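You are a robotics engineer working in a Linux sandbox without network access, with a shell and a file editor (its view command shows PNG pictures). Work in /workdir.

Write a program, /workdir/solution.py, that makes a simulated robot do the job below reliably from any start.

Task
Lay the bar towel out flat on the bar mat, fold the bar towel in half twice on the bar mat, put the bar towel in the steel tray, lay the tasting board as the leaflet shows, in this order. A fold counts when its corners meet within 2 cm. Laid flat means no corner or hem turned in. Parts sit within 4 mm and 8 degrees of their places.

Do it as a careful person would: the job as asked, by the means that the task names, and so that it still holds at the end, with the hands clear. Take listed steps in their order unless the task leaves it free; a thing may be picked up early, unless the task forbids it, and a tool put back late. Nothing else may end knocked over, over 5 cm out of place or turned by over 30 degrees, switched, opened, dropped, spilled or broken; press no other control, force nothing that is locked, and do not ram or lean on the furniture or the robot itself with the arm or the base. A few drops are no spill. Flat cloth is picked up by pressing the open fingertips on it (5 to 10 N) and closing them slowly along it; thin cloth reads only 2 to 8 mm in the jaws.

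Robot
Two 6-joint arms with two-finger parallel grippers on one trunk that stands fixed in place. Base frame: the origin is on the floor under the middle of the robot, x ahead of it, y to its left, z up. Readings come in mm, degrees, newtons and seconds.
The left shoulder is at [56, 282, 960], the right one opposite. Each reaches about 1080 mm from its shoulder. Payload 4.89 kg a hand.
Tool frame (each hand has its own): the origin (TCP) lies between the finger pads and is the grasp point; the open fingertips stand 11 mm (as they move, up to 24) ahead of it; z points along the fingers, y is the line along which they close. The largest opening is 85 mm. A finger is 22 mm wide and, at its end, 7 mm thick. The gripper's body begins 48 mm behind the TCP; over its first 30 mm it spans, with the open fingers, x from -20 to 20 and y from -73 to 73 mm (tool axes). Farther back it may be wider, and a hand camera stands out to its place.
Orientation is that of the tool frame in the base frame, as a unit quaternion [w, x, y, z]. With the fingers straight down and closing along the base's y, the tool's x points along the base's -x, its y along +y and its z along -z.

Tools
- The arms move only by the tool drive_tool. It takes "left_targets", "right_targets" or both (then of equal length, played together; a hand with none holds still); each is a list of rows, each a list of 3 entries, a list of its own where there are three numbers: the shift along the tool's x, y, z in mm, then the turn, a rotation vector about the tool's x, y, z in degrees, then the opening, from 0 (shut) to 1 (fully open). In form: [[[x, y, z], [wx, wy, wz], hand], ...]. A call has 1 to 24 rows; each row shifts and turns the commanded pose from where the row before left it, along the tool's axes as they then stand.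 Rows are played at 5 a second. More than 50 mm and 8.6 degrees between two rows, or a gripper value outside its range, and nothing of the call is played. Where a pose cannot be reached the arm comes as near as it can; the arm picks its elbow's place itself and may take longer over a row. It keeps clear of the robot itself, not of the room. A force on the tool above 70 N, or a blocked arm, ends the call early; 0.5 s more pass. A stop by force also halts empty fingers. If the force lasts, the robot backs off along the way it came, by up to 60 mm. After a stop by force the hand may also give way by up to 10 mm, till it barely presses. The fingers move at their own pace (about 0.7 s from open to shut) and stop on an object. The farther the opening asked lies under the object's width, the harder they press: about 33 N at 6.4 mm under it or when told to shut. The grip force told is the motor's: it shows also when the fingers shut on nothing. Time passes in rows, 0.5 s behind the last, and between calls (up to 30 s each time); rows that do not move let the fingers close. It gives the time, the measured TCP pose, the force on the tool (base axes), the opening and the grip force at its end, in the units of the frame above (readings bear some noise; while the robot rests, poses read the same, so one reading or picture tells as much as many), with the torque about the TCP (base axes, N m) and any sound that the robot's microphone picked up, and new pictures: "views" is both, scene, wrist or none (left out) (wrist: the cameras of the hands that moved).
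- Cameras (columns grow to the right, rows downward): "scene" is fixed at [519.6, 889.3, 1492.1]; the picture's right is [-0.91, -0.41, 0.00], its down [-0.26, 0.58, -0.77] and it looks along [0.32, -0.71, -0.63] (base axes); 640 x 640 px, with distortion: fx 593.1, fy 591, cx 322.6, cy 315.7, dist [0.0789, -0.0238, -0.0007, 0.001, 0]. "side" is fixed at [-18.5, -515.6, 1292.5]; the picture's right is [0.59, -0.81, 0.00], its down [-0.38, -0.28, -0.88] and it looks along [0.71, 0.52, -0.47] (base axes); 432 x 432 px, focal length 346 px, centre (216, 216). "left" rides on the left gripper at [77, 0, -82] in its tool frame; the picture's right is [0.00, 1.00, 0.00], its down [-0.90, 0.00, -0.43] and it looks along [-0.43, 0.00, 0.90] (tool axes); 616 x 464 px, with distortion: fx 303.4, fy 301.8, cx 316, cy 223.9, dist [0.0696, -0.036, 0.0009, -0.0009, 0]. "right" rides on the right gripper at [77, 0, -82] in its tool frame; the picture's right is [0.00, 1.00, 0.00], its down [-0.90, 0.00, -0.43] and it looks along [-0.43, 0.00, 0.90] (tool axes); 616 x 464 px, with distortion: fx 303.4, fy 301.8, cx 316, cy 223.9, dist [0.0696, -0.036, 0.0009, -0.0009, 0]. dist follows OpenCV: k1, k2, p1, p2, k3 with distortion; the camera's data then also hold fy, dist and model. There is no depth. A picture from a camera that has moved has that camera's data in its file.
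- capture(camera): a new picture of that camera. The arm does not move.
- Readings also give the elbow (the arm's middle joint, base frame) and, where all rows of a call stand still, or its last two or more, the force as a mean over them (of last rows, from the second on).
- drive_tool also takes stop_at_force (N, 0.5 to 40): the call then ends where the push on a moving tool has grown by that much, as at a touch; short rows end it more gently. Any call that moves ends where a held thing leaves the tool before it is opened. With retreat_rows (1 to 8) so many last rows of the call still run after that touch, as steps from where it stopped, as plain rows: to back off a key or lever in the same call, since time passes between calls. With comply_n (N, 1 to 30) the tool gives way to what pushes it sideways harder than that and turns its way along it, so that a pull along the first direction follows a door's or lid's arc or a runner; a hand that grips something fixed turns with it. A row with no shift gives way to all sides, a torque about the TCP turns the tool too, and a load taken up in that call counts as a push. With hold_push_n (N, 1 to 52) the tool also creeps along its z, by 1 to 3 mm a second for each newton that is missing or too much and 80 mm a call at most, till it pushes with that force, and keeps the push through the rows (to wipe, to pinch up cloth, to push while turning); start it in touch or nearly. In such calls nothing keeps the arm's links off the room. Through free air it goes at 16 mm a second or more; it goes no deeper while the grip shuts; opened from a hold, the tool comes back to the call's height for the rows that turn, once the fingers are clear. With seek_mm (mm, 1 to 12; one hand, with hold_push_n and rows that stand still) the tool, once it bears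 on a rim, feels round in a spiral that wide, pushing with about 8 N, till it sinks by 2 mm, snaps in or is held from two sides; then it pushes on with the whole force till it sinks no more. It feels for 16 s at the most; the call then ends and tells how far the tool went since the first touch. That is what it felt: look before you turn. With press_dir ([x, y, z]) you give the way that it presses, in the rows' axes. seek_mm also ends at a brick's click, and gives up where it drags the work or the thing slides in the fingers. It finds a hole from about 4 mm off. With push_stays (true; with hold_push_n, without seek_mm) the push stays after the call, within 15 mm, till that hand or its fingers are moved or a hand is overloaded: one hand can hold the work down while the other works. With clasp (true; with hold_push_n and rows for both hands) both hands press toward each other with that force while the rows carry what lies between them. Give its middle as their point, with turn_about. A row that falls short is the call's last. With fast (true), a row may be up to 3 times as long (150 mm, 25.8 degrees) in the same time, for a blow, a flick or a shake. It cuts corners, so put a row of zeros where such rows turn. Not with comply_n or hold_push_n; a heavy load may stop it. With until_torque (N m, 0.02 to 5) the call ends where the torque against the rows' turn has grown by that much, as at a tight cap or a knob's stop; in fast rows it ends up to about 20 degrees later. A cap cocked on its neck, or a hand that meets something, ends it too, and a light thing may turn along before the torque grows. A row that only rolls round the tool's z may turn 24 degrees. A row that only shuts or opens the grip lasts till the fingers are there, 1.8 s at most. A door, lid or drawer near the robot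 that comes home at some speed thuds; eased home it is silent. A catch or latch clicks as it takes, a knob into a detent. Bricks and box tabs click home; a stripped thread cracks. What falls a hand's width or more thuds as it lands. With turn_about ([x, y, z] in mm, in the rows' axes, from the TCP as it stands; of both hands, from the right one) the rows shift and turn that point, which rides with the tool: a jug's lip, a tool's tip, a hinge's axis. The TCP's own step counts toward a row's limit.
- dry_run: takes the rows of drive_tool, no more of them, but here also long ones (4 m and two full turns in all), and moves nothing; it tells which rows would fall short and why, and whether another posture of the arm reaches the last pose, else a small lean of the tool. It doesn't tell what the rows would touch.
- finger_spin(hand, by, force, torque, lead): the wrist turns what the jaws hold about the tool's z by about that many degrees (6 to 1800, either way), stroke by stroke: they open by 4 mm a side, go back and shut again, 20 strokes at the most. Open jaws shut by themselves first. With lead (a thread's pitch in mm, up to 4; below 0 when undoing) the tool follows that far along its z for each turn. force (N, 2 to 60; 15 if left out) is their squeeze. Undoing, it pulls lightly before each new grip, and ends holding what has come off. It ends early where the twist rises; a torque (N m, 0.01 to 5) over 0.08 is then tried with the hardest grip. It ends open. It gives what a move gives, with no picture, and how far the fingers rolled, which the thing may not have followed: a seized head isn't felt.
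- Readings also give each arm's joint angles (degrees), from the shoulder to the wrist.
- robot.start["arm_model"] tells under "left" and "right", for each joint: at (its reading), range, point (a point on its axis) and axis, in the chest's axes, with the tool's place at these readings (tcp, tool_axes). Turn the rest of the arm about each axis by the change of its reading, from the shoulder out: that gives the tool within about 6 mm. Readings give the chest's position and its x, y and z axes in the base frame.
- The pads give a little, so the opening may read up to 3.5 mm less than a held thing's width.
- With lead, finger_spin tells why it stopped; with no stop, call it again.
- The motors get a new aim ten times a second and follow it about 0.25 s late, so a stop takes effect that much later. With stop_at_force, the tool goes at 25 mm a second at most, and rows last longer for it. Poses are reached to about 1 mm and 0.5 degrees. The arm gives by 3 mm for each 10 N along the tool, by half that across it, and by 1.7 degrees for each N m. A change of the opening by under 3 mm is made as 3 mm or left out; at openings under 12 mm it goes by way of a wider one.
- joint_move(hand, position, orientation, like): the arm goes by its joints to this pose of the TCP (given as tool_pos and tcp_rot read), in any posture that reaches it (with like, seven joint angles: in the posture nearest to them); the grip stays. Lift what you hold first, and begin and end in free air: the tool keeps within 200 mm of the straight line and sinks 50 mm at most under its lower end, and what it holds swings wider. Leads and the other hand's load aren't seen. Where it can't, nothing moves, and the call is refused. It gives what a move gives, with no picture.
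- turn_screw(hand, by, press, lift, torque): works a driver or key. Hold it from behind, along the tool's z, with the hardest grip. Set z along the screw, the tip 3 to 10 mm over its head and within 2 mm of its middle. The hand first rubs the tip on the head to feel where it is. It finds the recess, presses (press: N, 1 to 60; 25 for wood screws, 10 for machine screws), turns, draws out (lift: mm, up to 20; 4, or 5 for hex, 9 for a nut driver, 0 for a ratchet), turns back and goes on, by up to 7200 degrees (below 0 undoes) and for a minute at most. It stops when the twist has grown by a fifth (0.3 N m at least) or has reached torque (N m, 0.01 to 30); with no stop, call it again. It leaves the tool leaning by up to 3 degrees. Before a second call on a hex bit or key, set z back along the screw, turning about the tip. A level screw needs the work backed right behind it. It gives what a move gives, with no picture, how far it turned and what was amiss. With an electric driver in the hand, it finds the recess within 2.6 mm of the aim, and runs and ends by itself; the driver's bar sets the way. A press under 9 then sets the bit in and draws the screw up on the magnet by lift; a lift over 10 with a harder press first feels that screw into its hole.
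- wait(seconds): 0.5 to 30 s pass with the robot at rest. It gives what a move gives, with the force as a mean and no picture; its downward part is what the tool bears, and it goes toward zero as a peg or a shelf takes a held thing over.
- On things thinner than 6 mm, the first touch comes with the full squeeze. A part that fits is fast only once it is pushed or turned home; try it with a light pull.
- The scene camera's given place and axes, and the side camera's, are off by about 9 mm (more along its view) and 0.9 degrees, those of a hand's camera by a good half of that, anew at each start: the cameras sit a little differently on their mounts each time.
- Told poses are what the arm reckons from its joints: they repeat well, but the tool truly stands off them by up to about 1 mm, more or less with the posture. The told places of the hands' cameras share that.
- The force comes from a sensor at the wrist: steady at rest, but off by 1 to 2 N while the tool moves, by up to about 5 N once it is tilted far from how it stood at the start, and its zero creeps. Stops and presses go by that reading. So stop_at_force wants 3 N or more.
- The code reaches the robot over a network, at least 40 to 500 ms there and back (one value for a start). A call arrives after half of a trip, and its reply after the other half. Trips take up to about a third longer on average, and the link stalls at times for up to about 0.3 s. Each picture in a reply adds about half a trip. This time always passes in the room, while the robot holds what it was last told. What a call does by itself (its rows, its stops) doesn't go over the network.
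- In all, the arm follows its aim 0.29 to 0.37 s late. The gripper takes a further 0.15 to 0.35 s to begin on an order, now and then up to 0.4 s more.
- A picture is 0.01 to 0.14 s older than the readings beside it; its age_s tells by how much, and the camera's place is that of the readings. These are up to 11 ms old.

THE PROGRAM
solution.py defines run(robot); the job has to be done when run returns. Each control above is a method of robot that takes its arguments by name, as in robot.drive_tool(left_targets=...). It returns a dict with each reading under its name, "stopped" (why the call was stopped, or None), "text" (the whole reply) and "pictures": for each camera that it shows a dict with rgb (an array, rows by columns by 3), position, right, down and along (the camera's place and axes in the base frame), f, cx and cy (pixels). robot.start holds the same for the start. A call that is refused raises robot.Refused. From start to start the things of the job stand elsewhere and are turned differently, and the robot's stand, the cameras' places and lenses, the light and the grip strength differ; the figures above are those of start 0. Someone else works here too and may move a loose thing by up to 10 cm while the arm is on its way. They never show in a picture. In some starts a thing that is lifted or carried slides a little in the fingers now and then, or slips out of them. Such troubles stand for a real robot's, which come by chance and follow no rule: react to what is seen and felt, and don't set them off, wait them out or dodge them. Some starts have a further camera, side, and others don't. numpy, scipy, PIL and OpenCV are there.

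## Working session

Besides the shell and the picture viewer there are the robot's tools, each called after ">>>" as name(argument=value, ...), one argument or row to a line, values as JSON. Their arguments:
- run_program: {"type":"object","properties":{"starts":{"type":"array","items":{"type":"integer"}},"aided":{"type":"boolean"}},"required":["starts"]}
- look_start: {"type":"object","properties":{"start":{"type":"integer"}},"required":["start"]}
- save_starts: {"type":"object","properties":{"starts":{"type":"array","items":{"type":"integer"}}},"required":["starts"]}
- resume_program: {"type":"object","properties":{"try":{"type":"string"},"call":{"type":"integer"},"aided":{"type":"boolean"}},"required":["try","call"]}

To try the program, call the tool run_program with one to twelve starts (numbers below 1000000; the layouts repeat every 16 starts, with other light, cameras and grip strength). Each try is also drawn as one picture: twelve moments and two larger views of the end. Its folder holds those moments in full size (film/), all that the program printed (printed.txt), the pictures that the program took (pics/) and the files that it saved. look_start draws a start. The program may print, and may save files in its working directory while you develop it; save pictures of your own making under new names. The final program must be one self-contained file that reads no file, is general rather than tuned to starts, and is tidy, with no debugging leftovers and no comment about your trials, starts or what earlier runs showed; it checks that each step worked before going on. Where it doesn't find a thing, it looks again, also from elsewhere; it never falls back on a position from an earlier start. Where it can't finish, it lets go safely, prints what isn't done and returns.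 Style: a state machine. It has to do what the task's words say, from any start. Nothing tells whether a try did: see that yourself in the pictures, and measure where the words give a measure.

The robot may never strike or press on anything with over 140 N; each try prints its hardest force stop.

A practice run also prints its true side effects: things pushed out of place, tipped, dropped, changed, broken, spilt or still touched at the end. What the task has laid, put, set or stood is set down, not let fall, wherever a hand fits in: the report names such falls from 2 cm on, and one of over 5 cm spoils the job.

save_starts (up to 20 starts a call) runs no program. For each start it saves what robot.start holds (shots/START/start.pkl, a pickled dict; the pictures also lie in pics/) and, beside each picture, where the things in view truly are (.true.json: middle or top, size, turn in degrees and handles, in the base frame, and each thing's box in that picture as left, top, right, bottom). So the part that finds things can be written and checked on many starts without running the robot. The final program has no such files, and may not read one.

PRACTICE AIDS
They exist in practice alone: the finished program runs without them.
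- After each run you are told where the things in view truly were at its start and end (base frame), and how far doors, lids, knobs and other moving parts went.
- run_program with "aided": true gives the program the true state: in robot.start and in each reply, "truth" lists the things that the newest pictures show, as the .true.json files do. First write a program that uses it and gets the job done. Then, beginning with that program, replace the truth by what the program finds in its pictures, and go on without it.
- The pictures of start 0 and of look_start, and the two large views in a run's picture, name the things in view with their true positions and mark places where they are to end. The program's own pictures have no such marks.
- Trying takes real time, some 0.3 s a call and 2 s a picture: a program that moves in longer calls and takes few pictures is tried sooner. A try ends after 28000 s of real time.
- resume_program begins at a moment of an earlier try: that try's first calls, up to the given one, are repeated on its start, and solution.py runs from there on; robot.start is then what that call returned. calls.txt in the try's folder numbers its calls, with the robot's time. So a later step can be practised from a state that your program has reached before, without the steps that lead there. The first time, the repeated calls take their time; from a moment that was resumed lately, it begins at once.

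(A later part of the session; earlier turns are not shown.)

```bash
cd /workdir; cat src/g_flatten.py src/h_fold.py
```

```text
# ---------------------------------------------------------------- laying the towel flat

PINCH_GAP = 43.0        # the fingers' opening as they come down on cloth
PINCH_DEPTH = 30.0      # a pinch lies this far within the edge that it lifts
PINCH_INSET = 13.0      # and this far within the side
DRAW = 70.0


def fullness(span):
    """Near one if a span is that of one of the towel's sides."""
    return math.exp(-(np.abs(TOWEL_SIZE - span).min() / 14) ** 2)


def edges_to_lift(towel, longest):
    """Pairs of points by which to lift the towel, the most promising first.

    Best are bare corners at the ends of a full edge. Without any, the two ends of the `longest` line bring some out.
    """
    ring = towel.outline[::5]
    a, b = np.unravel_index(np.linalg.norm(ring[:, None] - ring, axis=2).argmax(), (len(ring),) * 2)
    edges = [(longest, ring[a], ring[b])]
    for corner, way in itertools.product(towel.corners, (1, -1)):
        trust = (corner.clean + 0.01) ** 0.5
        end, clean = towel.edge_end(corner, way)
        span = length(end - corner.point)
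        if span > 140 and clean <= corner.clean:
            whole = fullness(span) * (0.25 + clean ** 0.5)
            edges.append((trust * (0.4 + span / TOWEL_SIZE[0] + whole), corner.point, end))
        for other in towel.corners:
            line = other.tip - corner.point
            if 130 < length(line) < 330 and unit(line) @ corner.sides[way < 0] > 0.85 and length(other.tip - end) > 30:
                edges.append((trust * (0.3 + 0.6 * length(line) / TOWEL_SIZE[0]), corner.point, other.tip))
    return sorted(edges, key=lambda edge: -edge[0])


def pinch_place(towel, nominal, along, inward):
    """The place nearest to the nominal one at which both open fingertips bear on the cloth."""
    shifts = np.array(sorted(itertools.product(range(0, 90, 2), range(-60, 62, 2)), key=length))
    places = nominal + shifts @ np.array([along, inward])
    fingers = [towel.inside(places + a * along + b * inward * (PINCH_GAP / 2 + 2)) for a in (-4, 8) for b in (-1, 1)]
    return places[(np.min(fingers, 0) > 2).argmax()]


class Flattening(Hands):
    def stance_on(self, a, b, inward):
        """A stance with a hand at each of two points, if possible with the cloth behind it; or None."""
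        ahead = heading(-inward)
        for angle in (ahead, wrap(ahead + 180)):
            flips = [(0, 0)] if abs(angle) < 60 else [(0, 180) if angle > 0 else (180, 0), (0, 0)]
            for flip in flips if abs(angle) < 110 else ():
                stance = self.eased(Stance((a + b) / 2, angle, length(b - a), flip=flip), 110)
                if stance and self.eased(stance.but(middle=self.mat.middle, angle=self.mat.angle, up=40)):
                    return stance
        return None

    def fetch(self, towel, tries):
        """Lift the towel near a corner with one hand and draw it out across the mat."""
        arms, mat = self.arms, self.mat
        hand = "left" if mat.local(towel.middle)[1] > 0 else "right"
        side = SIDE[hand]
        towel = self.see_closely(hand, towel.middle)
        if not towel.found:
            return
        tips = [corner.tip for corner in sorted(towel.corners, key=lambda corner: -corner.clean)] + [towel.middle]
        tip = tips[tries % len(tips)]
        yaw = heading(tip - arms.shoulder[hand][:2])
        along = toward(yaw) * math.copysign(1, toward(yaw) @ (towel.middle - tip))
        place = pinch_place(towel, tip + along * PINCH_INSET, along, left_of(along))
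        axes = arms.leaning(hand, vec(place, mat.z + 90), yaw)
        if axes is None or not arms.move({hand: [To(vec(place, mat.z + 90), axes, PINCH_GAP), To()]}):
            return
        arms.move({hand: To(vec(place, mat.z + 8), step=25)})
        arms.move({hand: [To(rows=6), To(gap=14, rows=5)]}, hold_push_n=7)
        if not self.clamp([hand]):
            note('MISS fetch')
            return self.let_go([hand])
        high = over_mat(mat, -40, -side * 130, 410)
        if not arms.move({hand: [To(by=(0, 0, 150), step=30),
                                 To(over_mat(mat, 0, side * 170, 350), hand_axes(mat.angle, 15)),
                                 To(high, hand_axes(mat.angle, 30, mat.angle - side * 40)), To(rows=3),
                                 To(over_mat(mat, -20, side * 50, 150), hand_axes(mat.angle), step=28),
                                 To(over_mat(mat, -20, side * 165, 8), step=28)]}):
            note('LOST fetch')
            return self.put_down()
        self.let_go([hand])

    def spread(self, towel, a, b):
        """Lift the towel by the edge between two points, stretch it and draw it over the mat.

        Gives the way that it was drawn (1 is away from the robot), 0 if it slipped, None if the edge is out of reach.
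        """
        arms, mat = self.arms, self.mat
        along = unit(b - a)
        inward = left_of(along) * math.copysign(1, left_of(along) @ (towel.middle - a))
        a, b = (pinch_place(towel, end + sign * along * PAR['inset'] + inward * PINCH_DEPTH, sign * along, inward)
                for end, sign in ((a, 1), (b, -1)))
        stance = length(b - a) > 105 and self.stance_on(a, b, inward)
        if not stance or not self.come_over(stance, PINCH_GAP):
            return None
        way = -1 if toward(stance.angle) @ inward > 0 else 1
        note('pair', a, b, way)
        if not self.pinch(stance):
            note('MISS')
            self.let_go()
            return 0
        lifted = stance.but(up=110, span=stance.span - 4)
        hanging = Stance(mat.world((-way * 50 - 20, -15)), mat.angle, lifted.span, 310, flip=stance.flip)
        if not self.carry(self.at(lifted, step=30), *(self.near(lifted.blend(hanging, k / 3)) for k in (1, 2, 3))):
            note('LOST lift')
            self.put_down()
            return 0
        self.both({hand: To(by=vec(mat.axes[1] * SIDE[hand] * (390 - lifted.span) / 2, 0), step=2.5) for hand in HANDS},
                  stop_at_force=3)
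        span = length(arms.tip("left") - arms.tip("right")) - 6
        note('taut', stance.span, span + 6)
        depth = TOWEL_SIZE[0] if span < 265 else TOWEL_SIZE[1]
        ahead = way * min(depth / 2 + 25, mat.size[0] / 2 - 5) - max(0, 290 - depth)
        end = Stance(mat.world((ahead - way * PINCH_DEPTH, -20 if span < 320 else -10)), mat.angle, span,
                     flip=stance.flip)
        hang = depth - 2 * PINCH_DEPTH
        if not self.carry(self.near(end.but(-way * (hang + 60), up=hang + 45)), To(rows=3),
                          self.near(end.but(-way * (hang + 20), up=hang - 15), step=20),
                          self.near(end.but(-way * (hang / 2 + 30), up=hang / 2), step=25),
                          self.near(end.but(-way * 45, up=40), step=25),
                          self.near(end.but(way * 8, up=22), step=20), To(), self.near(end.but(up=6), rows=2)):
            note('LOST lay')
            self.put_down()
            return 0
        self.both(To(gap=30, by=vec(way * mat.axes[0] * 12, 0), rows=3), To(rows=3))
        self.rise()
        return way

    def smooth(self, towel, way):
        """If the towel is open but for its hem, press two bare corners and draw them the given way. True if done."""
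        mat = self.mat
        a, b = (max(towel.corners, key=lambda corner: mat.local(corner.tip) @ (way, side)) for side in (0.8, -0.8))
        span = length(a.point - b.point)
        room = mat.size[0] / 2 - 8 - max(way * mat.local(corner.point)[0] for corner in (a, b))
        if min(a.clean, b.clean) < 0.01 or fullness(span) < 0.3 or towel.area < 0.75 * TOWEL_SIZE.prod() or room < 30:
            return False
        start = Stance((a.point + b.point) / 2, wrap(heading(a.point - b.point) - 90), span - 24).but(-way * 4)
        far = self.eased(start.but(max(way, 0) * min(room, DRAW), up=60))
        if not far:
            return False
        start = start.but(splay=far.splay, tilt=far.tilt)
        self.stroke(start, start.but(way * min(room, DRAW), span=start.span + 10), force=6)
        return True

    def stroke(self, start, end, force):
        """Press the shut fingertips on the cloth and draw them from one stance to another."""
        shifts = {hand: self.poses(end)[hand][0] - tip for hand, (tip, _) in self.poses(start).items()}
        if self.both(self.at(start.but(up=60), gap=0), To(), self.at(start.but(up=start.up + 5), step=25)):
            self.both(To(rows=3), {hand: To(by=shifts[hand], step=8) for hand in HANDS}, To(), hold_push_n=force)
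        self.rise()

    def brush_out(self, box, index, gap):
        """Hold the towel down with one hand and sweep a corner that is turned in outward with the other."""
        corner, out = box.corners()[index], toward(box.angle + 45 + 90 * index)
        hand = "left" if out @ self.mat.axes[1] > 0 else "right"
        inset = 2 * gap + 26
        start = self.eased(Stance(corner - (inset + 95) * out, wrap(heading(SIDE[hand] * out) - 90), 190), 60)
        note('BRUSH', index, round(gap), bool(start))
        if start and self.both(self.at(start.but(up=60), gap=0), To(), self.at(start.but(up=7), step=25)):
            self.both(To(rows=4), hold_push_n=4)
            self.one(hand, To(by=(0, 0, 3)), To(by=vec((inset + 6) * out, 0), step=4), To())
        self.rise()

    def flatten(self):
        """Work the towel until it lies flat on the mat; gives its rectangle."""
        way, best, stalls, fetches, brushed, longest = 0, 0.0, 0, 0, 0, 0.38
        for _ in range(100):
            towel = self.see()
            snapshot(towel)
            if not towel.found:
                raise Trouble("the bar towel was not found")
            box, share = fit_box(towel.outline)
            gaps = np.linalg.norm(towel.outline - box.corners()[:, None], axis=2).min(1)
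            misfit = np.abs(np.sort(box.size) - np.sort(TOWEL_SIZE)).max()
            note('flat?', round(share, 2), np.round(gaps), box.size, round(float(box.outside(towel.outline).min()), 1))
            if self.mat.outside(towel.outline).max() < 0 and share > 0.8 and misfit < 8:
                if gaps.max() < 8.5 and box.outside(towel.outline).min() > -8:
                    return box
                if 8.5 <= gaps.max() < 40 and brushed < 2:
                    self.brush_out(box, gaps.argmax(), gaps.max())
                    way, brushed = 0, brushed + 1
                    continue
            if way and len(towel.corners) > 1 and self.smooth(towel, -way):
                way = 0
                continue
            brushed = 0
            stalls = 0 if towel.area > best + 4000 else stalls + 1
            best, way = max(best, towel.area), None
            nearly = towel.area > 0.75 * TOWEL_SIZE.prod()
            if self.mat.outside(towel.middle) < -40 and stalls < (12 if nearly else 6):
                edges = edges_to_lift(towel, longest)
                if nearly:
                    edges.sort(key=lambda edge: -edge[0] * (0.5 if self.is_near(towel, *edge[1:]) else 1))
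                note('edges', *[round(e[0], 2) for e in edges[:4]], 'stalls', stalls)
                skip = sum(edge[0] > 0.6 * edges[0][0] for edge in edges[1:1 + (0, 0, 1, 0, 2, 1)[stalls % 6]])
                for score, a, b in edges[skip:] + edges[:skip]:
                    way = self.spread(towel, a, b)
                    if way is not None:
                        longest = 0.02 if score == longest else 0.25
                        break
            if way is None:
                self.fetch(towel, fetches // 2)
                best, stalls, fetches, longest = 0.0, 0, fetches + 1, 0.38
        raise Trouble("the bar towel would not lie flat")

    def is_near(self, towel, a, b):
        """Whether the edge between two points is the one toward the robot."""
        return unit((a + b) / 2 - towel.middle) @ self.mat.axes[0] < -0.5


# ---------------------------------------------------------------- folding the towel

HALVED, QUARTERED = vec(TOWEL_SIZE[1], TOWEL_SIZE[0] / 2), TOWEL_SIZE[::-1] / 2
OVERHANG = 24.0         # so much of the doubled towel is laid over the table's edge, to be taken by its faces


def facing(box, angle):
    """The same box, with the side that is nearest to a heading as its first."""
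    quarters = round(wrap(angle - box.angle) / 90)
    return Box(box.middle, wrap(box.angle + 90 * quarters), box.size[::-1] if quarters % 2 else box.size, box.z)


def neatly_folded(towel, size, angle, leeway=0):
    """The towel's rectangle, if it has about this size and no layer stands out beyond it; or None."""
    if not towel.found:
        return None
    box, share = fit_box(towel.outline)
    box = facing(box, angle)
    ahead, aside = box.local(towel.outline).T
    longest = max(np.ptp(ahead[side * aside > side * np.median(aside)]) for side in (1, -1))
    gap = np.linalg.norm(towel.outline - box.corners()[0], axis=1).min()
    note('NEAT?', box.middle, round(box.angle, 1), box.size, round(share * 100), round(longest, 1), round(np.ptp(aside), 1), round(gap, 1))
    snapshot(towel)
    excess = max(longest - size[0] - 4, np.ptp(aside) - size[1] - 7, *(size - box.size - (14, 8)), gap - 8.5, 90 - 100 * share)
    return box if excess < leeway else None


class Folding(Flattening):
    table_edge = None       # how far ahead of the mat's middle the table begins (below zero)

    def feel_table_edge(self):
        arms, mat = self.arms, self.mat
        for back in (70, 140):
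            start = over_mat(mat, -mat.size[0] / 2 - back, 60, 0)
            arms.move({"left": [To(start + (0, 0, 90), hand_axes(mat.angle), 0), To(start + (0, 0, 10))],
                       "right": To(over_mat(mat, -200, -330, 300), hand_axes(mat.angle))})
            free = arms.move({"left": To(start - (0, 0, 16), step=5)}, stop_at_force=5)
            if free and not arms.move({"left": To(by=vec(mat.axes[0] * (back - 5), 0), step=4)}, stop_at_force=5):
                self.table_edge = mat.local(arms.tip("left"))[0] + FINGER_WIDTH / 2
                arms.move({"left": [To(by=vec(-mat.axes[0] * 15, 0)), To(by=(0, 0, 120))]})
                return
            self.rise(["left"])
        raise Trouble("the table's edge was not felt")

    def fold_first(self, box):
        """Lift the towel along its middle line, so that both halves hang, and lay it down doubled."""
        mat, edge = self.mat, self.table_edge
        box = facing(box, wrap(box.angle + (0 if box.size[0] > box.size[1] else 90) - 45, 180) + 45)
        stance = self.eased(Stance(box.middle, box.angle, box.size[1] - PAR['in1'], flip=(0, 180)), 170)
        if not stance or not self.come_over(stance, PAR['gap1']):
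            return False
        if not self.pinch(stance):
            self.let_go()
            return False
        hang = box.size[0] / 2 - PAR['pleat']
        end = Stance(mat.world((edge - OVERHANG + box.size[1] / 2, -80)), mat.angle + 90, stance.span,
                     tilt=30, flip=stance.flip)
        lifted, start = stance.but(up=hang + 20), end.but(hang + 85, up=hang + 20, tilt=0)
        laid = self.carry(self.at(lifted, step=20), *(self.near(lifted.blend(start, k / 3), step=30) for k in (1, 2, 3)),
                          To(rows=3), self.near(end.but(hang + 70, up=hang - 5, tilt=5), step=12),
                          self.near(end.but(hang + 15, up=hang - 22, tilt=15), step=15),
                          self.near(end.but(hang / 2, up=hang / 2), step=15), self.near(end.but(up=14), step=15))
        self.let_go() if laid else self.put_down()
        return laid

    def lower_tip(self, stance, gap, **pace):
        """Waypoints that put the pads' ends of the lower, open fingers where the stance has the shut fingertips."""
        shift = toward(stance.tilt) * gap / 2 + toward(stance.tilt - 90) * tip_retreat(gap)
        return self.at(stance.but(shift[0], up=stance.up + shift[1]), gap=gap, **pace)

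    def shut_from_above(self, held, hands=HANDS):
        """Shut the grips while their lower fingers stay where they are. True if all hold."""
        self.both(self.lower_tip(held, 40, rows=3), self.lower_tip(held, 14, rows=3), To(), self.lower_tip(held, 7),
                  hands=hands)
        return self.clamp(hands, lift=0)

    def take_faces(self, box):
        """Take all layers by their faces at the end that overhangs the table; gives the stance, or None."""
        near = box.world((-box.size[0] / 2, 0))
        held = Stance(near, box.angle, box.size[1] - PAR['inf'], PAR['upf'], (7, 7), PAR['tiltf'])
        held = held.but(self.table_edge - self.mat.local(near)[0])
        note('depth', length(held.middle - near))
        self.flip = held.flip
        self.both(self.lower_tip(held.but(-50, up=115), 64))
        for room in (4, 9):
            below = held.but(-room - 2.5 * abs(wrap(box.angle - self.mat.angle)) / 2, up=-37)
            self.both(self.lower_tip(below.but(-35), 64), To(), self.lower_tip(below, 64, step=12), To())
            if self.both(self.lower_tip(below.but(up=-21), 64, step=5), self.lower_tip(below.but(-3, up=held.up), 64, step=5),
                         stop_at_force=12):
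                self.both(self.lower_tip(held, 64, step=4), To())
                snapshot(None)
                if self.shut_from_above(held):
                    snapshot(None)
                    return held
                break
        self.both(To(gap=50, by=(0, 0, 20 * (self.arms.gap["left"] < 50)), rows=3), To(rows=2),
                  To(by=vec(-45 * self.mat.axes[0], 0), step=15), To(by=(0, 0, 170)))
        return None

    def fold_second(self, box):
        """Take both layers by their faces at the overhanging end, lay them on the far end and brush them down."""
        far = box.world((box.size[0] / 2, 0))
        beyond = self.mat.local(far)[0] - (self.table_edge - OVERHANG + HALVED[0] + 1)
        far -= 0.75 * np.clip(beyond, -6, 6) * toward(box.angle)    # the hands laid it more exactly than it is seen
        box = Box(far - HALVED[0] / 2 * toward(box.angle), box.angle, vec(HALVED[0], box.size[1]))
        held = self.take_faces(box)
        if not held:
            return False
        reach = -box.local(held.middle)[0]
        end = held.but(2 * reach + PAR['over'], span=held.span - 2, up=PAR['upe'], tilt=-PAR['phi'])
        above = end.but(-PAR['lb'], up=PAR['lu'])
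        arc = [held.blend(above, a / math.pi).but(middle=held.blend(above, (1 - math.cos(a)) / 2).middle,
                                                  tilt=np.interp(a, (0, math.pi / 2, math.pi), (held.tilt, 10, end.tilt)))
               for a in np.radians(np.arange(22.5, 181, 22.5))]
        arc = [stance.but(up=stance.up + PAR['arch'] * reach * math.sin(math.pi * k / 8)) for k, stance in enumerate(arc, 1)]
        laid = self.carry(*(self.near(stance, step=15) for stance in arc), self.near(end.but(-5, up=21), rows=2),
                          self.near(end, rows=2), To())
        note('laid', self.arms.tip('left'))
        snapshot(None)
        end = end.but(tilt=0)
        self.both(To(gap=20, rows=2), To(rows=2), self.near(end.but(PAR['b1'], up=PAR['brush'] + 2), gap=70, rows=5), To(rows=2),
                  self.near(end.but(PAR['b2'], up=PAR['brush']), step=10), To(by=(0, 0, 70)))
        return laid

    def scoop(self, hand, fold):
        """Work a lower finger under the middle of the fold, nip the fold and raise it. True if it holds."""
        arms = self.arms
        ready = fold.but(-14, up=13, span=PAR['sspan'], splay=(18, 18), tilt=PAR['stilt'])
        self.one(hand, self.lower_tip(ready.but(-10, up=60), 80), self.lower_tip(ready, 80, step=15), To(rows=2))
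        self.one(hand, To(rows=6), To(by=vec(toward(fold.angle) * PAR['push'], 0), step=4),
                 hold_push_n=max(arms.force(hand)[2] + 3, 1), press_dir=(-arms.axes(hand)[2]).tolist())
        held = ready.but(PAR['push'] + PAR['sadv'], up=PAR['sup'])
        self.one(hand, self.lower_tip(held.but(-PAR['sadv'] / 2, up=(8 + held.up) / 2), 80, step=4), self.lower_tip(held, 80, step=4))
        if not self.shut_from_above(held, [hand]):
            return False
        note('nip')
        return self.one(hand, self.at(fold.but(PAR['fwd'], up=PAR['lift'], span=ready.span, splay=ready.splay), step=8))

    def take_under(self, hand, held, slide):
        """Slide a lower finger under the raised fold, then outward along it, and shut that grip. True if it holds."""
        low = held.but(up=9)
        beside = low.but(span=held.span - 2 * slide)
        ready = beside.but(-PAR['deep'] - 25)
        ok = self.one(hand, self.lower_tip(ready.but(-20, up=70), 80), self.lower_tip(ready, 80, step=20), To(),
                      self.lower_tip(beside, 80, step=10), self.lower_tip(low, 80, step=10),
                      self.lower_tip(held, 80, step=6), To())
        snapshot(None)
        ok = ok and self.shut_from_above(held, [hand])
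        note('under', hand)
        return ok

    def take_fold(self, box):
        """Take all layers by their faces at the closed near end; gives the stance, or None."""
        fold = Stance(box.world((-box.size[0] / 2, 0)), box.angle, box.size[1] - PAR['ins'], splay=PAR['splay'], tilt=58)
        held = fold.but(PAR['deep'], up=9)
        lifter = PAR['lifter']
        other = OTHER[lifter]
        self.flip = held.flip
        self.one(other, self.at(held.but(-110, up=120, span=held.span + 60)))
        if not (self.scoop(lifter, fold) and self.take_under(other, held.but(up=PAR['up1']), PAR['slide1'])):
            return None
        self.one(lifter, To(by=(0, 0, -PAR['down']), step=10), To(gap=40, by=(0, 0, 5), rows=3), To(rows=3),
                 To(by=vec(-55 * toward(held.angle), 0), step=12))
        snapshot(None)
        self.both({other: self.at(held.but(PAR['fwd2'], up=PAR['lift2']), step=10)[other],
                   lifter: self.at(held.but(-80, up=130, tilt=30, span=held.span + 30))[lifter]})
        return held.but(up=PAR['up2']) if self.take_under(lifter, held.but(up=PAR['up2']), PAR['slide']) else None

    def find_tray(self):
        """The inside of the steel tray beside the mat."""
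        mat = self.mat
        area = Box(mat.world((-40, -mat.size[1] / 2 - 160)), mat.angle, vec(300, 240), mat.z - MAT_THICKNESS)
        for spot in ((-30, 0), (40, -70), (-90, 50)):
            matcher = Matcher(self.views_of("right", area.world(spot)), "steel")
            place, score = matcher.search(TRAY, area, 8, np.arange(-42, 43, 6))
            note('tray', place.round(1).tolist(), round(score * 100))
            if score > LIKELY:
                return Box(place[:2], place[3], TRAY_SIZE - 6, mat.z)
        raise Trouble("the steel tray was not found")

    def stow(self, box, tray):
        """Take the folded towel by its closed end and draw it over the far rim into the tray."""
        held = self.take_fold(box)
        snapshot(None)
        if not held:
            self.let_go()
            return False
        floor, hang = tray.z - self.mat.z, box.size[0] - PAR['deep'] + PAR['less']
        end = held.but(middle=tray.world((box.size[0] / 2 - hang + 6, 6)), angle=tray.angle, up=floor + 10, tilt=PAR['tilt5'])
        rim = end.but(TRAY_SIZE[0] / 2 - tray.local(end.middle)[0], tilt=held.tilt)
        over = rim.but(20, up=floor + hang + 45)
        laid = self.carry(self.at(held.but(15, up=45), step=12), self.at(held.but(hang - 35, up=over.up), step=15),
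                          self.near(over, step=30), To(rows=2))
        snapshot(None)
        laid = laid and self.carry(self.near(rim.but(15, up=floor + hang + 2), step=12),
                                   self.near(rim.but(-35, up=floor + hang - 12), step=12),
                                   self.near(rim.but(-65, up=floor + 34, tilt=50), step=10), self.near(end, step=10))
        snapshot(None)
        self.both(self.lower_tip(end, PAR['rgap'], rows=4), To(rows=3), To(by=vec(-tray.axes[0] * PAR['rb'], PAR['ru']), step=8))
        self.rise()
        return laid
```

```bash
cd /workdir; cat src/i_things.py src/k_job.py src/z_dev.py
```

```text
# ---------------------------------------------------------------- seeing rigid things

COLOURS = ("yellow", "red", "black", "blue")
BOARD_SIZE, BOARD_HEIGHT, SLOT_RIM = vec(110, 270), 22.5, 7.5
WELL_ROW, SLOT_ROW, WELL_DEPTH = 18.0, -36.0, 12.5
COLUMNS = vec(99, 33, -33, -99)
BLOCK_SIZE, SLOT_SIZE = vec(12, 44.5, 32), vec(14, 46)
GLASS_SIZE = vec(47, 47, 72)
TRAY_SIZE, TRAY_HEIGHT = vec(190, 240), 22.0
MAT_THICKNESS = 4.0
FAINT, LIKELY, SURE = 0.35, 0.5, 0.7    # scores of a thing that is seen


def ramp(values, none, full):
    return np.clip((values - none) / (full - none), 0, 1)


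def likeness(view, colour):
    """For each pixel: how much it looks like this colour, from 0 to 1; the deepest black goes higher."""
    red, green, blue = np.moveaxis(np.log(blur(view.rgb, 0.7) + 4), -1, 0)
    reddish, yellowish = red - green, green - blue
    wood = (np.abs(reddish - 0.25) < 0.15) & (np.abs(yellowish - 0.25) < 0.15)
    wood = wood if wood.any() else ~wood
    light, warm = red - np.median(red[wood]), reddish + yellowish - np.median((reddish + yellowish)[wood])
    plain = ramp(reddish, 0.75, 0.55) * ramp(yellowish, 0.9, 0.7) * ramp(reddish + yellowish, -0.6, -0.35)
    return {"yellow": lambda: ramp(yellowish - np.maximum(reddish, 0.25), 0.15, 0.5),
            "red": lambda: ramp(reddish, 0.36, 0.58) * ramp(yellowish - reddish, 0.1, -0.1),
            "blue": lambda: ramp(reddish + yellowish, -0.15, -0.5),
            "black": lambda: cv2.erode(plain, disc(2)) * np.clip(-1.3 * (light + np.maximum(warm, -0.5)), 0, 2.5),
            "steel": lambda: ramp(reddish + yellowish, 0.33, 0.2) * ramp(reddish, -0.25, -0.15),
            "bright": lambda: 4 * green}[colour]().astype(np.float32)


def ring(radius, z, middle=(0, 0)):
    return np.array([vec(middle + radius * toward(angle), z) for angle in range(0, 360, 12)])


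def rectangle(size, z, middle=(0, 0)):
    return at_height(Box(vec(middle), 0, vec(size)).corners(), z)


def edges_of(faces, spacing=4.0):
    """Points along the edges of flat faces, which run counter-clockwise as seen from outside.

    Each comes with its edge's direction, its face's normal and that of the face beyond the edge, if there is one.
    """
    normals = [unit(np.cross(face[1] - face[0], face[2] - face[1])) for face in faces]
    sides = {(tuple(a), tuple(b)): normal
             for face, normal in zip(faces, normals) for a, b in zip(face, np.roll(face, -1, 0))}
    rows = []
    for (a, b), normal in sides.items():
        run = vec(b) - a
        count = max(round(length(run) / spacing), 1)
        rows += [(a + run * (i + 0.5) / count, unit(run), normal, sides.get((b, a), np.zeros(3))) for i in range(count)]
    return np.array(rows)


def hole(face):
    """The edges of a hole of this outline."""
    return edges_of([face]) * np.array([1, -1, 1, 1])[:, None]


def walls(lower, upper):
    return [np.array([lower[i - 1], lower[i], upper[i], upper[i - 1]]) for i in range(len(lower))]


TOPPLE = turn((0, 1, 0), 90)        # lays a thing down with its top toward its heading


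def toppled(edges, size):
    """The edges of a thing that lies with its middle over the origin."""
    edges = edges @ TOPPLE.T
    edges[:, 0] += (-size[2] / 2, 0, size[0] / 2)
    return edges


GLASS = edges_of(walls(ring(21.7, 24), ring(23.8, 40)) + walls(ring(23.8, 40), ring(23.3, 56)), 6)
GLASS_BODY = edges_of(walls(ring(19, 0), ring(21.7, 24)) + walls(ring(21.7, 24), ring(22.5, 72))
                      + [ring(22.5, 72), ring(19, 0)[::-1]], 6)
LABELS = edges_of(walls(rectangle((BLOCK_SIZE[0], 35), 16), rectangle((BLOCK_SIZE[0], 35), 24))[0::2], 3)
BLOCK = edges_of(walls(rectangle(BLOCK_SIZE[:2], 0), rectangle(BLOCK_SIZE[:2], BLOCK_SIZE[2]))
                 + [rectangle(BLOCK_SIZE[:2], BLOCK_SIZE[2]), rectangle(BLOCK_SIZE[:2], 0)[::-1]])
TRAY = edges_of([rectangle(TRAY_SIZE, TRAY_HEIGHT)], 10)
BOARD_SIDES = edges_of(walls(rectangle(BOARD_SIZE, 0), rectangle(BOARD_SIZE, BOARD_HEIGHT)), 8)
BOARD = np.vstack([edges_of([rectangle(BOARD_SIZE, BOARD_HEIGHT)], 8), BOARD_SIDES[BOARD_SIDES[:, 0, 2] == 0]])
SEATS = np.vstack([BOARD]
                  + [hole(ring(22.5, BOARD_HEIGHT, (WELL_ROW, y))) for y in COLUMNS]
                  + [hole(rectangle(SLOT_SIZE, BOARD_HEIGHT + SLOT_RIM, (SLOT_ROW, y))) for y in COLUMNS])


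def dot(a, b):
    return np.einsum("...i,...i", a, b)


def grid(*ranges):
    return np.array(list(itertools.product(*ranges)), float)


def placed(places):
    """Origins and axes of things at rows of (x, y, z, heading)."""
    return places[:, :3], Rotation.from_rotvec(places[:, 3:] * (0, 0, 1), degrees=True).as_matrix()


class Matcher:
    """Tells how well views show a thing of a given colour in one pose or another."""

    def __init__(self, views, colour):
        self.views = views
        self.images = [np.dstack([likeness(view, colour), np.log(blur(view.rgb, 0.7) + 12)]) for view in views]

    def scores(self, edges, origins, axes, reach):
        """From 0 to 1 for each pose: the contrast across the thing's outline, `reach` to either side of it."""
        offsets, tangents, faces, beyond = edges.swapaxes(0, 1)[:, None] @ axes.swapaxes(1, 2)
        points = origins[:, None] + offsets
        total, count, whole = 0.0, 0.0, 0.0
        for view, image in zip(self.views, self.images):
            sight = view.position - points
            shown = (dot(faces, sight) > 0) & (dot(beyond, sight) <= 0)
            outward = np.cross(tangents, sight)
            outward *= reach / np.sqrt(dot(outward, outward))[..., None]
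            (inner, seen), (outer, _) = view.sample(points - outward, image), view.sample(points + outward, image)
            change = inner - outer
            contrast = 0.7 * np.tanh(1.5 * change[..., 0]) / np.tanh(1.5)
            contrast += 0.3 * np.tanh(2 * np.sqrt(dot(change[..., 1:], change[..., 1:])))
            total += (contrast * (shown & seen)).sum(1)
            count += (shown & seen).sum(1)
            whole += shown.mean(0).sum() / len(self.views)
        return total / np.maximum(count + 1, whole * min(0.6 * len(self.views), 1.5))

    def refine(self, edges, start, spans, poses_of=placed):
        """The best values within about their spans of `start`, by ever finer grids, and their score."""
        best, steps = vec(start), vec(spans) / 2
        while steps[:2].max() > 0.08:
            tried = best + grid(*[np.arange(-2, 3) * step if step else [0] for step in steps])
            best = tried[self.scores(edges, *poses_of(tried), max(steps[:2].max(), 0.8)).argmax()]
            steps = steps / 2
        return best, float(self.scores(edges, *poses_of(best[None]), 2.0)[0])

    def search(self, edges, area, step, angles, rise=0):
        """The best (x, y, z, heading) in an area and its score; z is the area's, give or take `rise`."""
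        spots = area.world(grid(*[np.arange(-side / 2, side / 2, step) for side in area.size]))
        middles = at_height(spots, area.z + edges[:, 0, 2].mean())[None]
        votes = np.zeros(len(spots))
        for view, image in zip(self.views, self.images):
            sizes = np.sort(np.ptp(edges[:, 0, :2], axis=0)) * view.focal[0] / (view.position[2] - area.z)
            narrow, wide = (np.ones((int(size) + 1,) * 2) for size in sizes * (1, 1.3))
            stands_out, seen = view.sample(middles, cv2.dilate(image[..., 0], narrow) - cv2.erode(image[..., 0], wide))
            votes += seen[0] * (np.minimum(stands_out[0], 1) - 0.65)
        places = np.array([vec(spot, area.z, angle) for spot in spots[votes > 0] for angle in angles])
        if not len(places):
            return vec(area.middle, area.z, 0), 0.0
        for some, kept in ((edges[::5], 300), (edges, 1)):
            scores = np.concatenate([self.scores(some, *placed(places[i:i + 300]), step)
                                     for i in range(0, len(places), 300)])
            places = places[np.argsort(-scores)[:kept]]
        return self.refine(edges, places[0], (step, step, rise, np.ptp(angles[:2])))


def order_on_leaflet(view):
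    """The colours of the name blocks in the leaflet's view from above, from the robot's left; or None."""
    images = {colour: likeness(view, colour) for colour in COLOURS}
    blobs = []
    for colour in ("yellow", "red", "blue"):
        _, _, stats, middles = cv2.connectedComponentsWithStats((images[colour] > 0.5).astype(np.uint8))
        blobs += [(colour, middle) for (_, _, wide, high, area), middle in zip(stats, middles)
                  if 40 < area < 1500 and wide > 1.5 * high]
    along = np.linspace(-0.22, 0.22, 7)
    best, order = 0.6, None
    for (first, a), (second, b) in itertools.combinations(blobs, 2):
        for row in itertools.permutations(COLOURS) if first != second else ():
            pitch = (b - a) / (row.index(second) - row.index(first))
            if not 15 < pitch[0] < 90 or abs(pitch[1]) > 0.6 * pitch[0]:
                continue
            marks = []
            for i, colour in enumerate(row):
                middle = a + (i - row.index(first)) * pitch
                inside = middle + along[:, None] * pitch
                around = np.vstack([inside + 0.25 * left_of(pitch), inside - 0.25 * left_of(pitch),
                                    middle + 0.5 * np.array([pitch, -pitch])])
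                inner, outer = (map_coordinates(images[colour], pixels.T[::-1], order=1) for pixels in (inside, around))
                marks.append(inner.mean() - outer.mean())
            if min(marks) > best:
                best, order = min(marks), row if view.axes[0, 1] < 0 else row[::-1]
    note('leaflet', best, order)
    return order


# ---------------------------------------------------------------- the job

class State(Enum):
    SURVEY = "find the bar mat"
    FLATTEN = "lay the bar towel flat on the bar mat"
    FIRST_FOLD = "fold the bar towel in half"
    SECOND_FOLD = "fold the bar towel in half again"
    STOW = "put the bar towel in the steel tray"
    LEAFLET = "find the tasting board and read the leaflet"
    GLASSES = "seat the taster glasses"
    BLOCKS = "seat the name blocks"
    DONE = "done"


MOST_VISITS = 8


class Job:
    """The state machine. Each state's method does that step, looks whether it worked and gives the next state."""

    def __init__(self, robot):
        self.arms = Arms(robot)
        self.state = State.SURVEY
        self.visits = Counter()
        self.cloth = self.laying = self.towel = None

    def step(self):
        self.visits[self.state] += 1
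        if self.visits[self.state] > MOST_VISITS:
            raise Trouble(f"too many tries to {self.state.value}")
        self.state = getattr(self, self.state.name.lower())()

    def survey(self):
        mat = survey(self.arms)
        self.cloth, self.laying = Folding(self.arms, mat), Laying(self.arms, mat)
        self.cloth.feel_table_edge()
        return State.FLATTEN

    def flatten(self):
        self.towel = self.cloth.flatten()
        return State.FIRST_FOLD

    def folded(self, towel, size):
        """The folded towel's rectangle if it is neat, judged a little less strictly with each new try; or None."""
        return neatly_folded(towel, size, self.cloth.mat.angle, 0.6 * (self.visits[self.state] - 1))

    def first_fold(self):
        self.cloth.fold_first(self.towel)
        self.towel = self.folded(self.cloth.see(), HALVED)
        return State.SECOND_FOLD if self.towel else State.FLATTEN

    def second_fold(self):
        halved = self.towel
        self.cloth.fold_second(halved)
        self.towel = self.folded(self.cloth.see(10), QUARTERED)
        return State.STOW if self.towel and halved.outside(self.towel.corners()).max() < 10 else State.FLATTEN

    def stow(self):
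        tray = self.cloth.find_tray()
        self.cloth.stow(self.towel, tray)
        stowed = self.folded(self.cloth.see_closely("right", tray.middle, 10), QUARTERED)
        if stowed and tray.outside(stowed.corners()).max() < 0:
            return State.LEAFLET
        self.towel = self.folded(self.cloth.see(10), QUARTERED)
        return State.STOW if self.towel and self.cloth.mat.outside(self.towel.corners()).max() < 0 else State.FLATTEN

    def leaflet(self):
        self.cloth.park("right")
        self.laying.find_board()
        self.laying.read_leaflet()
        return State.GLASSES

    def glasses(self):
        self.laying.lay(GLASSES)
        return State.BLOCKS if self.laying.check_seats(GLASSES) else State.GLASSES

    def blocks(self):
        self.laying.lay(BLOCKS)
        return State.DONE if self.laying.check_seats(BLOCKS) else State.BLOCKS

    def clear_hands(self):
        """Set down whatever a hand still holds, open it and raise it."""
        arms = self.arms
        for hand in HANDS:
            if arms.holds(hand):
                arms.move({hand: To(by=(0, 0, -450), step=5)}, stop_at_force=4)
                arms.move({hand: [To(gap=min(arms.opening(hand) + 15, WIDEST)), To(rows=4)]})
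            arms.move({hand: To(by=(0, 0, max(arms.shoulder[hand][2] + 50 - arms.tip(hand)[2], 0)))})


def run(robot):
    job = Job(robot)
    try:
        while job.state is not State.DONE:
            job.step()
        print("The job is done.")
    except (Trouble, robot.Refused) as trouble:
        steps = list(State)
        print(f"Stopped: {trouble}. Not done:", "; ".join(step.value for step in steps[steps.index(job.state):-1]))
    job.clear_hands()


def note(*a): pass
def snapshot(t): pass
def remedy(w,t): return False
```

```bash
cd /workdir; cat src/j_board.py
```

```text
# ---------------------------------------------------------------- laying the tasting board

CLEAR = 95.0                # carried this high, a part passes over all glasses


@dataclass(frozen=True, eq=False)
class Kind:
    name: str
    edges: np.ndarray   # of what has its colour
    pale: np.ndarray    # and of what is paler
    size: np.ndarray
    grip: float         # the fingertips' height over its foot
    row: float          # its seats: how far ahead of the board's middle they are,
    floor: float        # how high their floors lie over the table,
    depth: float        # how deep they are
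    yaw: float          # and how the hand is turned there
    round: bool


GLASSES = Kind("taster glass", GLASS, GLASS_BODY, GLASS_SIZE, 36, WELL_ROW, BOARD_HEIGHT - WELL_DEPTH, WELL_DEPTH, 70, True)
BLOCKS = Kind("name block", BLOCK, LABELS, BLOCK_SIZE, 15, SLOT_ROW - 0.5, BOARD_HEIGHT, SLOT_RIM, 0, False)


@dataclass(eq=False)
class Part:
    kind: Kind
    colour: str
    place: np.ndarray   # x, y, z and heading
    lying: bool = False
    score: float = 0.0

    @property
    def size(self):
        return self.kind.size[::-1] if self.lying else self.kind.size

    @property
    def round(self):
        return self.kind.round and not self.lying

    @property
    def edges(self):
        return toppled(self.kind.edges, self.kind.size) if self.lying else self.kind.edges

    def distance(self, points):
        """How far the points are from it."""
        local = Box(self.place[:2], self.place[3], self.size[:2]).local(points)
        if self.round:
            aside = np.linalg.norm(local, axis=1) - self.size[0] / 2
        else:
            aside = np.linalg.norm(np.maximum(np.abs(local) - self.size[:2] / 2, 0), axis=1)
        return np.hypot(np.maximum(aside, 0), np.maximum(points[:, 2] - self.place[2] - self.size[2], 0))

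    def fit(self, view):
        """Set its place and score by a close view. If it lies, its heading becomes that of its top."""
        coloured, bright = Matcher([view], self.colour), Matcher([view], "bright")
        fits = [coloured.refine(self.edges, self.place + (0, 0, 0, flip), (8, 8, 0, 0 if self.round else 10))
                for flip in ((0, 180) if self.lying else (0,))]
        pale = toppled(self.kind.pale, self.kind.size)
        self.place, self.score = max(fits, key=lambda fit: fit[1] + bright.scores(pale, *placed(fit[0][None]), 2.0)[0])


@dataclass
class Grip:
    """A held part's origin and axes, from the fingertips along the tool's axes."""
    origin: np.ndarray
    axes: np.ndarray

    def at(self, place, **pace):
        """The waypoint that puts the part at (x, y, z, heading)."""
        axes = turn((0, 0, 1), place[3]) @ self.axes.T
        return To(place[:3] - axes @ self.origin, axes, **pace)


def raised(place, by):
    return place + (0, 0, by, 0)


def hand_balls(gap):
    """Balls that cover the fingers and the camera, from the fingertips along the tool's axes, and their radii."""
    balls = [(x, side * (gap / 2 + out), -back, radius) for x in (-6, 6) for side in (1, -1)
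             for out, back, radius in ((3.5, 6, 5), (6, 20, 8), (11, 36, 11), (19, 54, 13), (27, 76, 14))]
    return np.array(balls + [(85, y, -112, 22) for y in (-8, 8)], float)


class Laying:
    """The left hand at work on the tasting board."""

    def __init__(self, arms, mat):
        self.arms, self.mat = arms, mat
        self.table = mat.z - MAT_THICKNESS
        self.board, self.order = None, None
        self.seated = set()
        self.vain = []          # parts that were not there when seen from close by
        self.asides = []        # how far aside the camera showed the parts that the fingers had centred

    def move(self, *waypoints, **options):
        return self.arms.move({"left": list(waypoints)}, **options)

    def look(self, point, up, lean, yaw=0.0):
        """A view with the open hand that high over a point of the table."""
        tip = vec(point, self.table + up)
        axes = self.arms.leaning("left", tip, yaw, lean)
        return self.arms.look({"left": (tip, hand_axes(yaw, lean) if axes is None else axes)})[0]

    def parts_seated(self):
        return [Part(kind, colour, self.seat(kind, colour)) for kind, colour in self.seated]

    def fit_board(self, view, guess=None):
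        """Set the board's place by the edges that a view shows, near a guess or its last place. True if they are there."""
        start = vec(self.board.middle, self.table, self.board.angle) if guess is None else guess
        points = start[:3] + SEATS[:, 0] @ turn((0, 0, 1), start[3]).T
        pixels = view.project(points)
        shown = view.sees(pixels) & (pixels[:, 1] < (FINGER_ROW - 0.035) * len(view.rgb))
        for part, share in itertools.product(self.parts_seated(), np.linspace(0, 0.4, 9)):
            shown &= part.distance(points + share * (view.position - points)) > 2
        if shown.sum() < 20:
            return False
        place, score = Matcher([view], "bright").refine(SEATS[shown], start, (5, 5, 0, 2.5))
        note('board', place.round(1).tolist(), round(score * 100))
        if score < (FAINT if length(place - start) < 3 else LIKELY):
            return False
        self.board = Box(place[:2], place[3], BOARD_SIZE, self.table)
        return True

    def find_board(self):
        """Find the board, first where it was last seen, then beside the mat; and fit its seats from close by."""
        if self.board and self.fit_board(self.look(self.board.middle + (10, 0), 150, 0)):
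            return
        area = Box(self.mat.world((-40, self.mat.size[1] / 2 + 190)), self.mat.angle, vec(320, 380), self.table)
        for ahead, aside in ((-120, -30), (-40, 110), (-160, 110), (-40, -140)):
            view = self.look(area.world((ahead, aside)), 290, 12)
            place, score = Matcher([view], "bright").search(BOARD, area, 8, np.arange(-60, 61, 6))
            note('search board', place, round(score * 100))
            if score > LIKELY and self.fit_board(self.look(place[:2] + (10, 0), 150, 0), place):
                return
        raise Trouble("the tasting board was not found")

    def read_leaflet(self):
        """Read the colours in the board's columns, until two views agree on them."""
        read = []
        for ahead, aside, up in ((140, -60, 210), (140, -150, 210), (140, 40, 210), (140, -240, 230), (70, -100, 260),
                                 (140, 130, 230), (70, -200, 260), (70, 0, 260)):
            self.order = order_on_leaflet(self.look(self.board.world((ahead, aside)), up, 25))
            if self.order and self.order in read:
                return
            read.append(self.order)
        raise Trouble("the leaflet could not be read")

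    def seat(self, kind, colour):
        column = COLUMNS[self.order.index(colour)]
        return vec(self.board.world((kind.row, column)), self.table + kind.floor, self.board.angle)

    def check_seats(self, kind):
        """Look which parts of a kind sit down in their seats. True if all do."""
        views = [self.look(self.board.world(spot), 190, 4) for spot in ((-45, 65), (-10, -65))]
        shown = kind.edges[kind.edges[:, 0, 2] > kind.depth]
        for colour in self.order:
            seat, matcher = self.seat(kind, colour), Matcher(views, colour)
            _, down = matcher.refine(shown, seat, (2, 2, 0, 0))
            _, perched = matcher.refine(shown, raised(seat, kind.depth), (4, 4, 0, 0))
            note('check', kind.name, colour, round(down * 100), round(perched * 100))
            if down > max(LIKELY, perched):
                self.seated.add((kind, colour))
            else:
                self.seated.discard((kind, colour))
        return not self.missing(kind)

    def missing(self, kind):
        return [colour for colour in self.order if (kind, colour) not in self.seated]

    def find_part(self, views, kind, colour):
        """The likeliest way in which the views show a part, standing or lying, on the table or the board."""
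        table = Box(self.board.world((110, -30)), self.board.angle, vec(440, 680), self.table)
        board = replace(self.board, z=self.table + BOARD_HEIGHT)
        taken = self.parts_seated() + [part for part in self.vain if (part.kind, part.colour) == (kind, colour)]
        matcher, best = Matcher(views, colour), Part(kind, colour, None)
        for (area, rise), lying in itertools.product(((table, 0), (board, 8)), (False, True)):
            part = Part(kind, colour, None, lying)
            angles = [0] if part.round else np.arange(-90, 90, 15)
            part.place, part.score = matcher.search(part.edges, area, 4, angles, rise)
            note('found', kind.name, colour, lying, part.place, round(part.score * 100))
            if self.mat.outside(part.place) < 0:
                part.place[2] = self.mat.z
            free = all(other.distance(part.place[None]) > 3 for other in taken)
            if part.score > (best.score if free else SURE):
                best = part
            if best.score > SURE:
                break
        return best

    def find_parts(self, kind, thorough):
        """The parts of a kind that are not yet seated: one at least, or if `thorough` as many as can be seen."""
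        parts = [Part(kind, colour, None) for colour in self.missing(kind)]
        for spots in (((50, -70), (50, 100)), ((130, -190), (130, 0)), ((130, 200), (-40, 200)),
                      ((-60, -100), (-60, 60)), ((-20, -340), (20, -200))):
            views = [self.look(self.board.world(spot), 215, 18) for spot in spots]
            parts = [part if part.score > SURE else
                     max(part, self.find_part(views, kind, part.colour), key=lambda part: part.score) for part in parts]
            if (all if thorough else any)(part.score > SURE for part in parts):
                break
        return [part for part in parts if part.score > LIKELY]

    def grasp(self, part, others):
        """The fingertips' place and the hand's axes that take a part with the most room, and that room."""
        width = part.size[1]
        height = max(part.size[2] / 2 - 10, 2) if part.lying else part.kind.grip
        tip = part.place[:3] + (0, 0, height - tip_retreat(width))
        balls = hand_balls(width + 16)
        best = (-math.inf, None, -math.inf)
        for yaw in range(-90, 91, 15) if part.round else [wrap(part.place[3], 180)]:
            axes = self.arms.leaning("left", tip + (0, 0, CLEAR + 10), yaw)
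            if axes is not None:
                lifted = tip + (0, 0, max(FINGER_WIDTH / 2 * length(axes[:2, 2]) - height + 1, 0))
                points = lifted + balls[:, :3] @ axes.T
                room = min([(other.distance(points) - balls[:, 3]).min() for other in others] + [10])
                merit = room - abs(yaw) / 30 - 10 * length(axes[:2, 2])
                best = (merit, To(lifted, axes), room) if merit > best[0] else best
        return best[1:]

    def sight(self, part, others):
        """Look at a part from close by and set its place right. False if it is not there."""
        for _ in range(3):
            grasp, _ = self.grasp(part, others)
            if grasp is None:
                return False
            before, back = replace(part), unit(grasp.axes[:, 0] * (1, 1, 0))
            part.fit(self.arms.look({"left": (vec(grasp.tip[:2], part.place[2] + CLEAR) + 25 * back, grasp.axes)})[0])
            note('close', part.colour, part.place, round(part.score * 100))
            if part.score < LIKELY:
                self.vain.append(before)
                return False
            if length((part.place - before.place)[:2]) < 6:
                return True
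        return False

    def take(self, part, grasp):
        """Pick a part up at this waypoint. Gives the grip, or None."""
        arms, width = self.arms, part.size[1]
        above = vec(grasp.tip[:2], part.place[2] + CLEAR)
        self.move(To(above, grasp.axes, width + 16), To(rows=2))
        reached = self.move(To(grasp.tip, step=10), To(), stop_at_force=8)
        if reached:
            self.move(To(gap=width - 12, rows=4), To(rows=3))
        note('gripped', reached)
        if not reached or abs(arms.opening("left") - width + 1) > 5:
            self.move(To(gap=width + 16), To(rows=3), To(above, step=20))
            return None
        axes = arms.axes("left")
        return Grip(axes.T @ (part.place[:3] - arms.tip("left")) * (1, 0, 1),
                    axes.T @ turn((0, 0, 1), heading(axes[:, 1]) - 90))

    def carry(self, grip, place, **options):
        """Take the held part over the others to a place in the air. False, with the hand open, if it got lost."""
        clear = vec(place[:2], self.table + CLEAR, place[3])
        carried = self.move(To(by=(0, 0, CLEAR - 5), step=20), grip.at(clear, step=30), grip.at(place, step=20),
                            To(rows=2), **options)
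        if carried and self.arms.holds("left"):
            return True
        note('SLIP')
        if self.arms.holds("left"):
            self.move(To(by=(0, 0, -2 * CLEAR), step=10), stop_at_force=4)
        self.release(WIDEST - 20)
        return False

    def release(self, width):
        self.move(To(gap=width + 7, rows=2), To(rows=3), To(by=(0, 0, 25), step=10), To(by=(0, 0, 60)))

    def set_down(self, part, grip, place):
        """Set the held part down on a level spot. True if it got there."""
        if not self.carry(grip, raised(place, 20)):
            return False
        self.move(grip.at(raised(place, -20), step=3), stop_at_force=3)
        self.move(To(rows=4), hold_push_n=3, press_dir=self.downward())
        self.release(part.size[1])
        return True

    def downward(self):
        return (-self.arms.axes("left")[2]).tolist()

    def height_over(self, grip, place):
        return (self.arms.tip("left") + self.arms.axes("left") @ grip.origin)[2] - place[2]

    def shift_in_hand(self, view, part, grip):
        """How far the view shows the held part off its place in the grip, and the score of that."""
        tip, axes = self.arms.tip("left"), self.arms.axes("left")

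        def poses_of(shifts):
            return tip + (at_height(shifts, 0) + grip.origin) @ axes.T, np.tile(axes @ grip.axes, (len(shifts), 1, 1))

        shift, score = Matcher([view], part.colour).refine(part.edges, (0, 0), (4, 3), poses_of)
        note('in hand', shift.round(1).tolist(), round(score * 100))
        self.asides.append(shift[1])
        return vec(shift[0], np.median(self.asides), 0), score

    def insert(self, kind, grip, seat):
        """Lower the held part into its seat; if it bears on the rim, feel for the hole. True if it is down."""
        self.move(grip.at(raised(seat, kind.depth + 5), step=10), To(rows=2))
        self.move(grip.at(raised(seat, -12), step=2.5), stop_at_force=4)
        self.move(To(rows=6), hold_push_n=4, press_dir=self.downward())
        first = high = self.height_over(grip, seat)
        note('down', high, self.arms.force("left"))
        if high > 2.5:
            self.move(To(rows=10), hold_push_n=8, seek_mm=4, press_dir=self.downward())
            high = self.height_over(grip, seat)
            note('sought', high, self.arms.force("left"))
        return -6 < high < max(3.0, first - 0.7 * kind.depth)

    def put(self, part, grip, wary):
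        """Set the held part in its seat. True if it went in; if not, it is put back where it stood.

        When `wary`, it is also put back if it has slid in the fingers.
        """
        kind, turned = part.kind, vec(0, 0, 0, part.kind.yaw)
        home = vec(part.place[:3], heading(self.arms.axes("left")[:, 1]) - 90)
        for aim in (0, -1.2, 1.2):
            if not self.carry(grip, raised(self.seat(kind, part.colour) + turned, 35 if kind.round else 48), look=True):
                return False
            snapshot('hover')
            view = self.arms.view("left")
            shift, score = self.shift_in_hand(view, part, grip)
            if not self.fit_board(view) or (wary and (score < FAINT or abs(shift[0]) > 3.5)):
                break
            if self.insert(kind, replace(grip, origin=grip.origin + shift + (aim, 0, 0)), self.seat(kind, part.colour) + turned):
                self.release(part.size[1])
                snapshot('put')
                return True
        note('PUT BACK')
        self.set_down(part, grip, home if self.board.outside(home) > 0 else self.spare_spot(home[3]))
        return False

    def spare_spot(self, angle):
        return vec(self.mat.world((-75, self.mat.size[1] / 2 - 110)), self.mat.z, angle)

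    def stand_up(self, part, grip):
        """Lay the held, fallen part on the mat, take it again aslant and tip it upright."""
        kind, yaw = part.kind, heading(self.arms.axes("left")[:, 1]) - 90
        part.place = self.spare_spot(self.mat.angle + math.copysign(90, yaw))
        if not (self.set_down(part, grip, part.place) and self.sight(part, [])):
            return
        snapshot('lying')
        tip = part.place[:3] + (0, 0, max(part.size[2] / 2 - 5, 10))
        grip = self.take(part, To(tip, hand_axes(part.place[3], -50)))
        if grip:
            foot = grip.origin + grip.axes @ (-kind.size[2] / 2, 0, kind.size[0] / 2)
            self.set_down(part, Grip(foot, grip.axes @ TOPPLE), part.place)
            snapshot('stood')

    def lay(self, kind):
        """Seat all parts of a kind that are not yet seated."""
        failures = Counter()
        while self.missing(kind):
            parts = self.find_parts(kind, thorough=bool(failures))
            if not parts:
                raise Trouble(f"the {self.missing(kind)[0]} {kind.name} was not found")
            others = {part: [other for other in parts if other is not part] + self.parts_seated() for part in parts}
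            part = max(parts, key=lambda part: min(self.grasp(part, others[part])[1], 3) - 10 * failures[part.colour])
            if failures[part.colour] > 6:
                raise Trouble(f"the {part.colour} {kind.name} could not be seated")
            note('TAKE', part.colour, kind.name)
            grip = self.sight(part, others[part]) and self.take(part, self.grasp(part, others[part])[0])
            if grip and not part.lying and self.put(part, grip, wary=failures[part.colour] < 2):
                self.seated.add((kind, part.colour))
                continue
            failures[part.colour] += 1
            if grip and part.lying:
                self.stand_up(part, grip)
            self.find_board()
```

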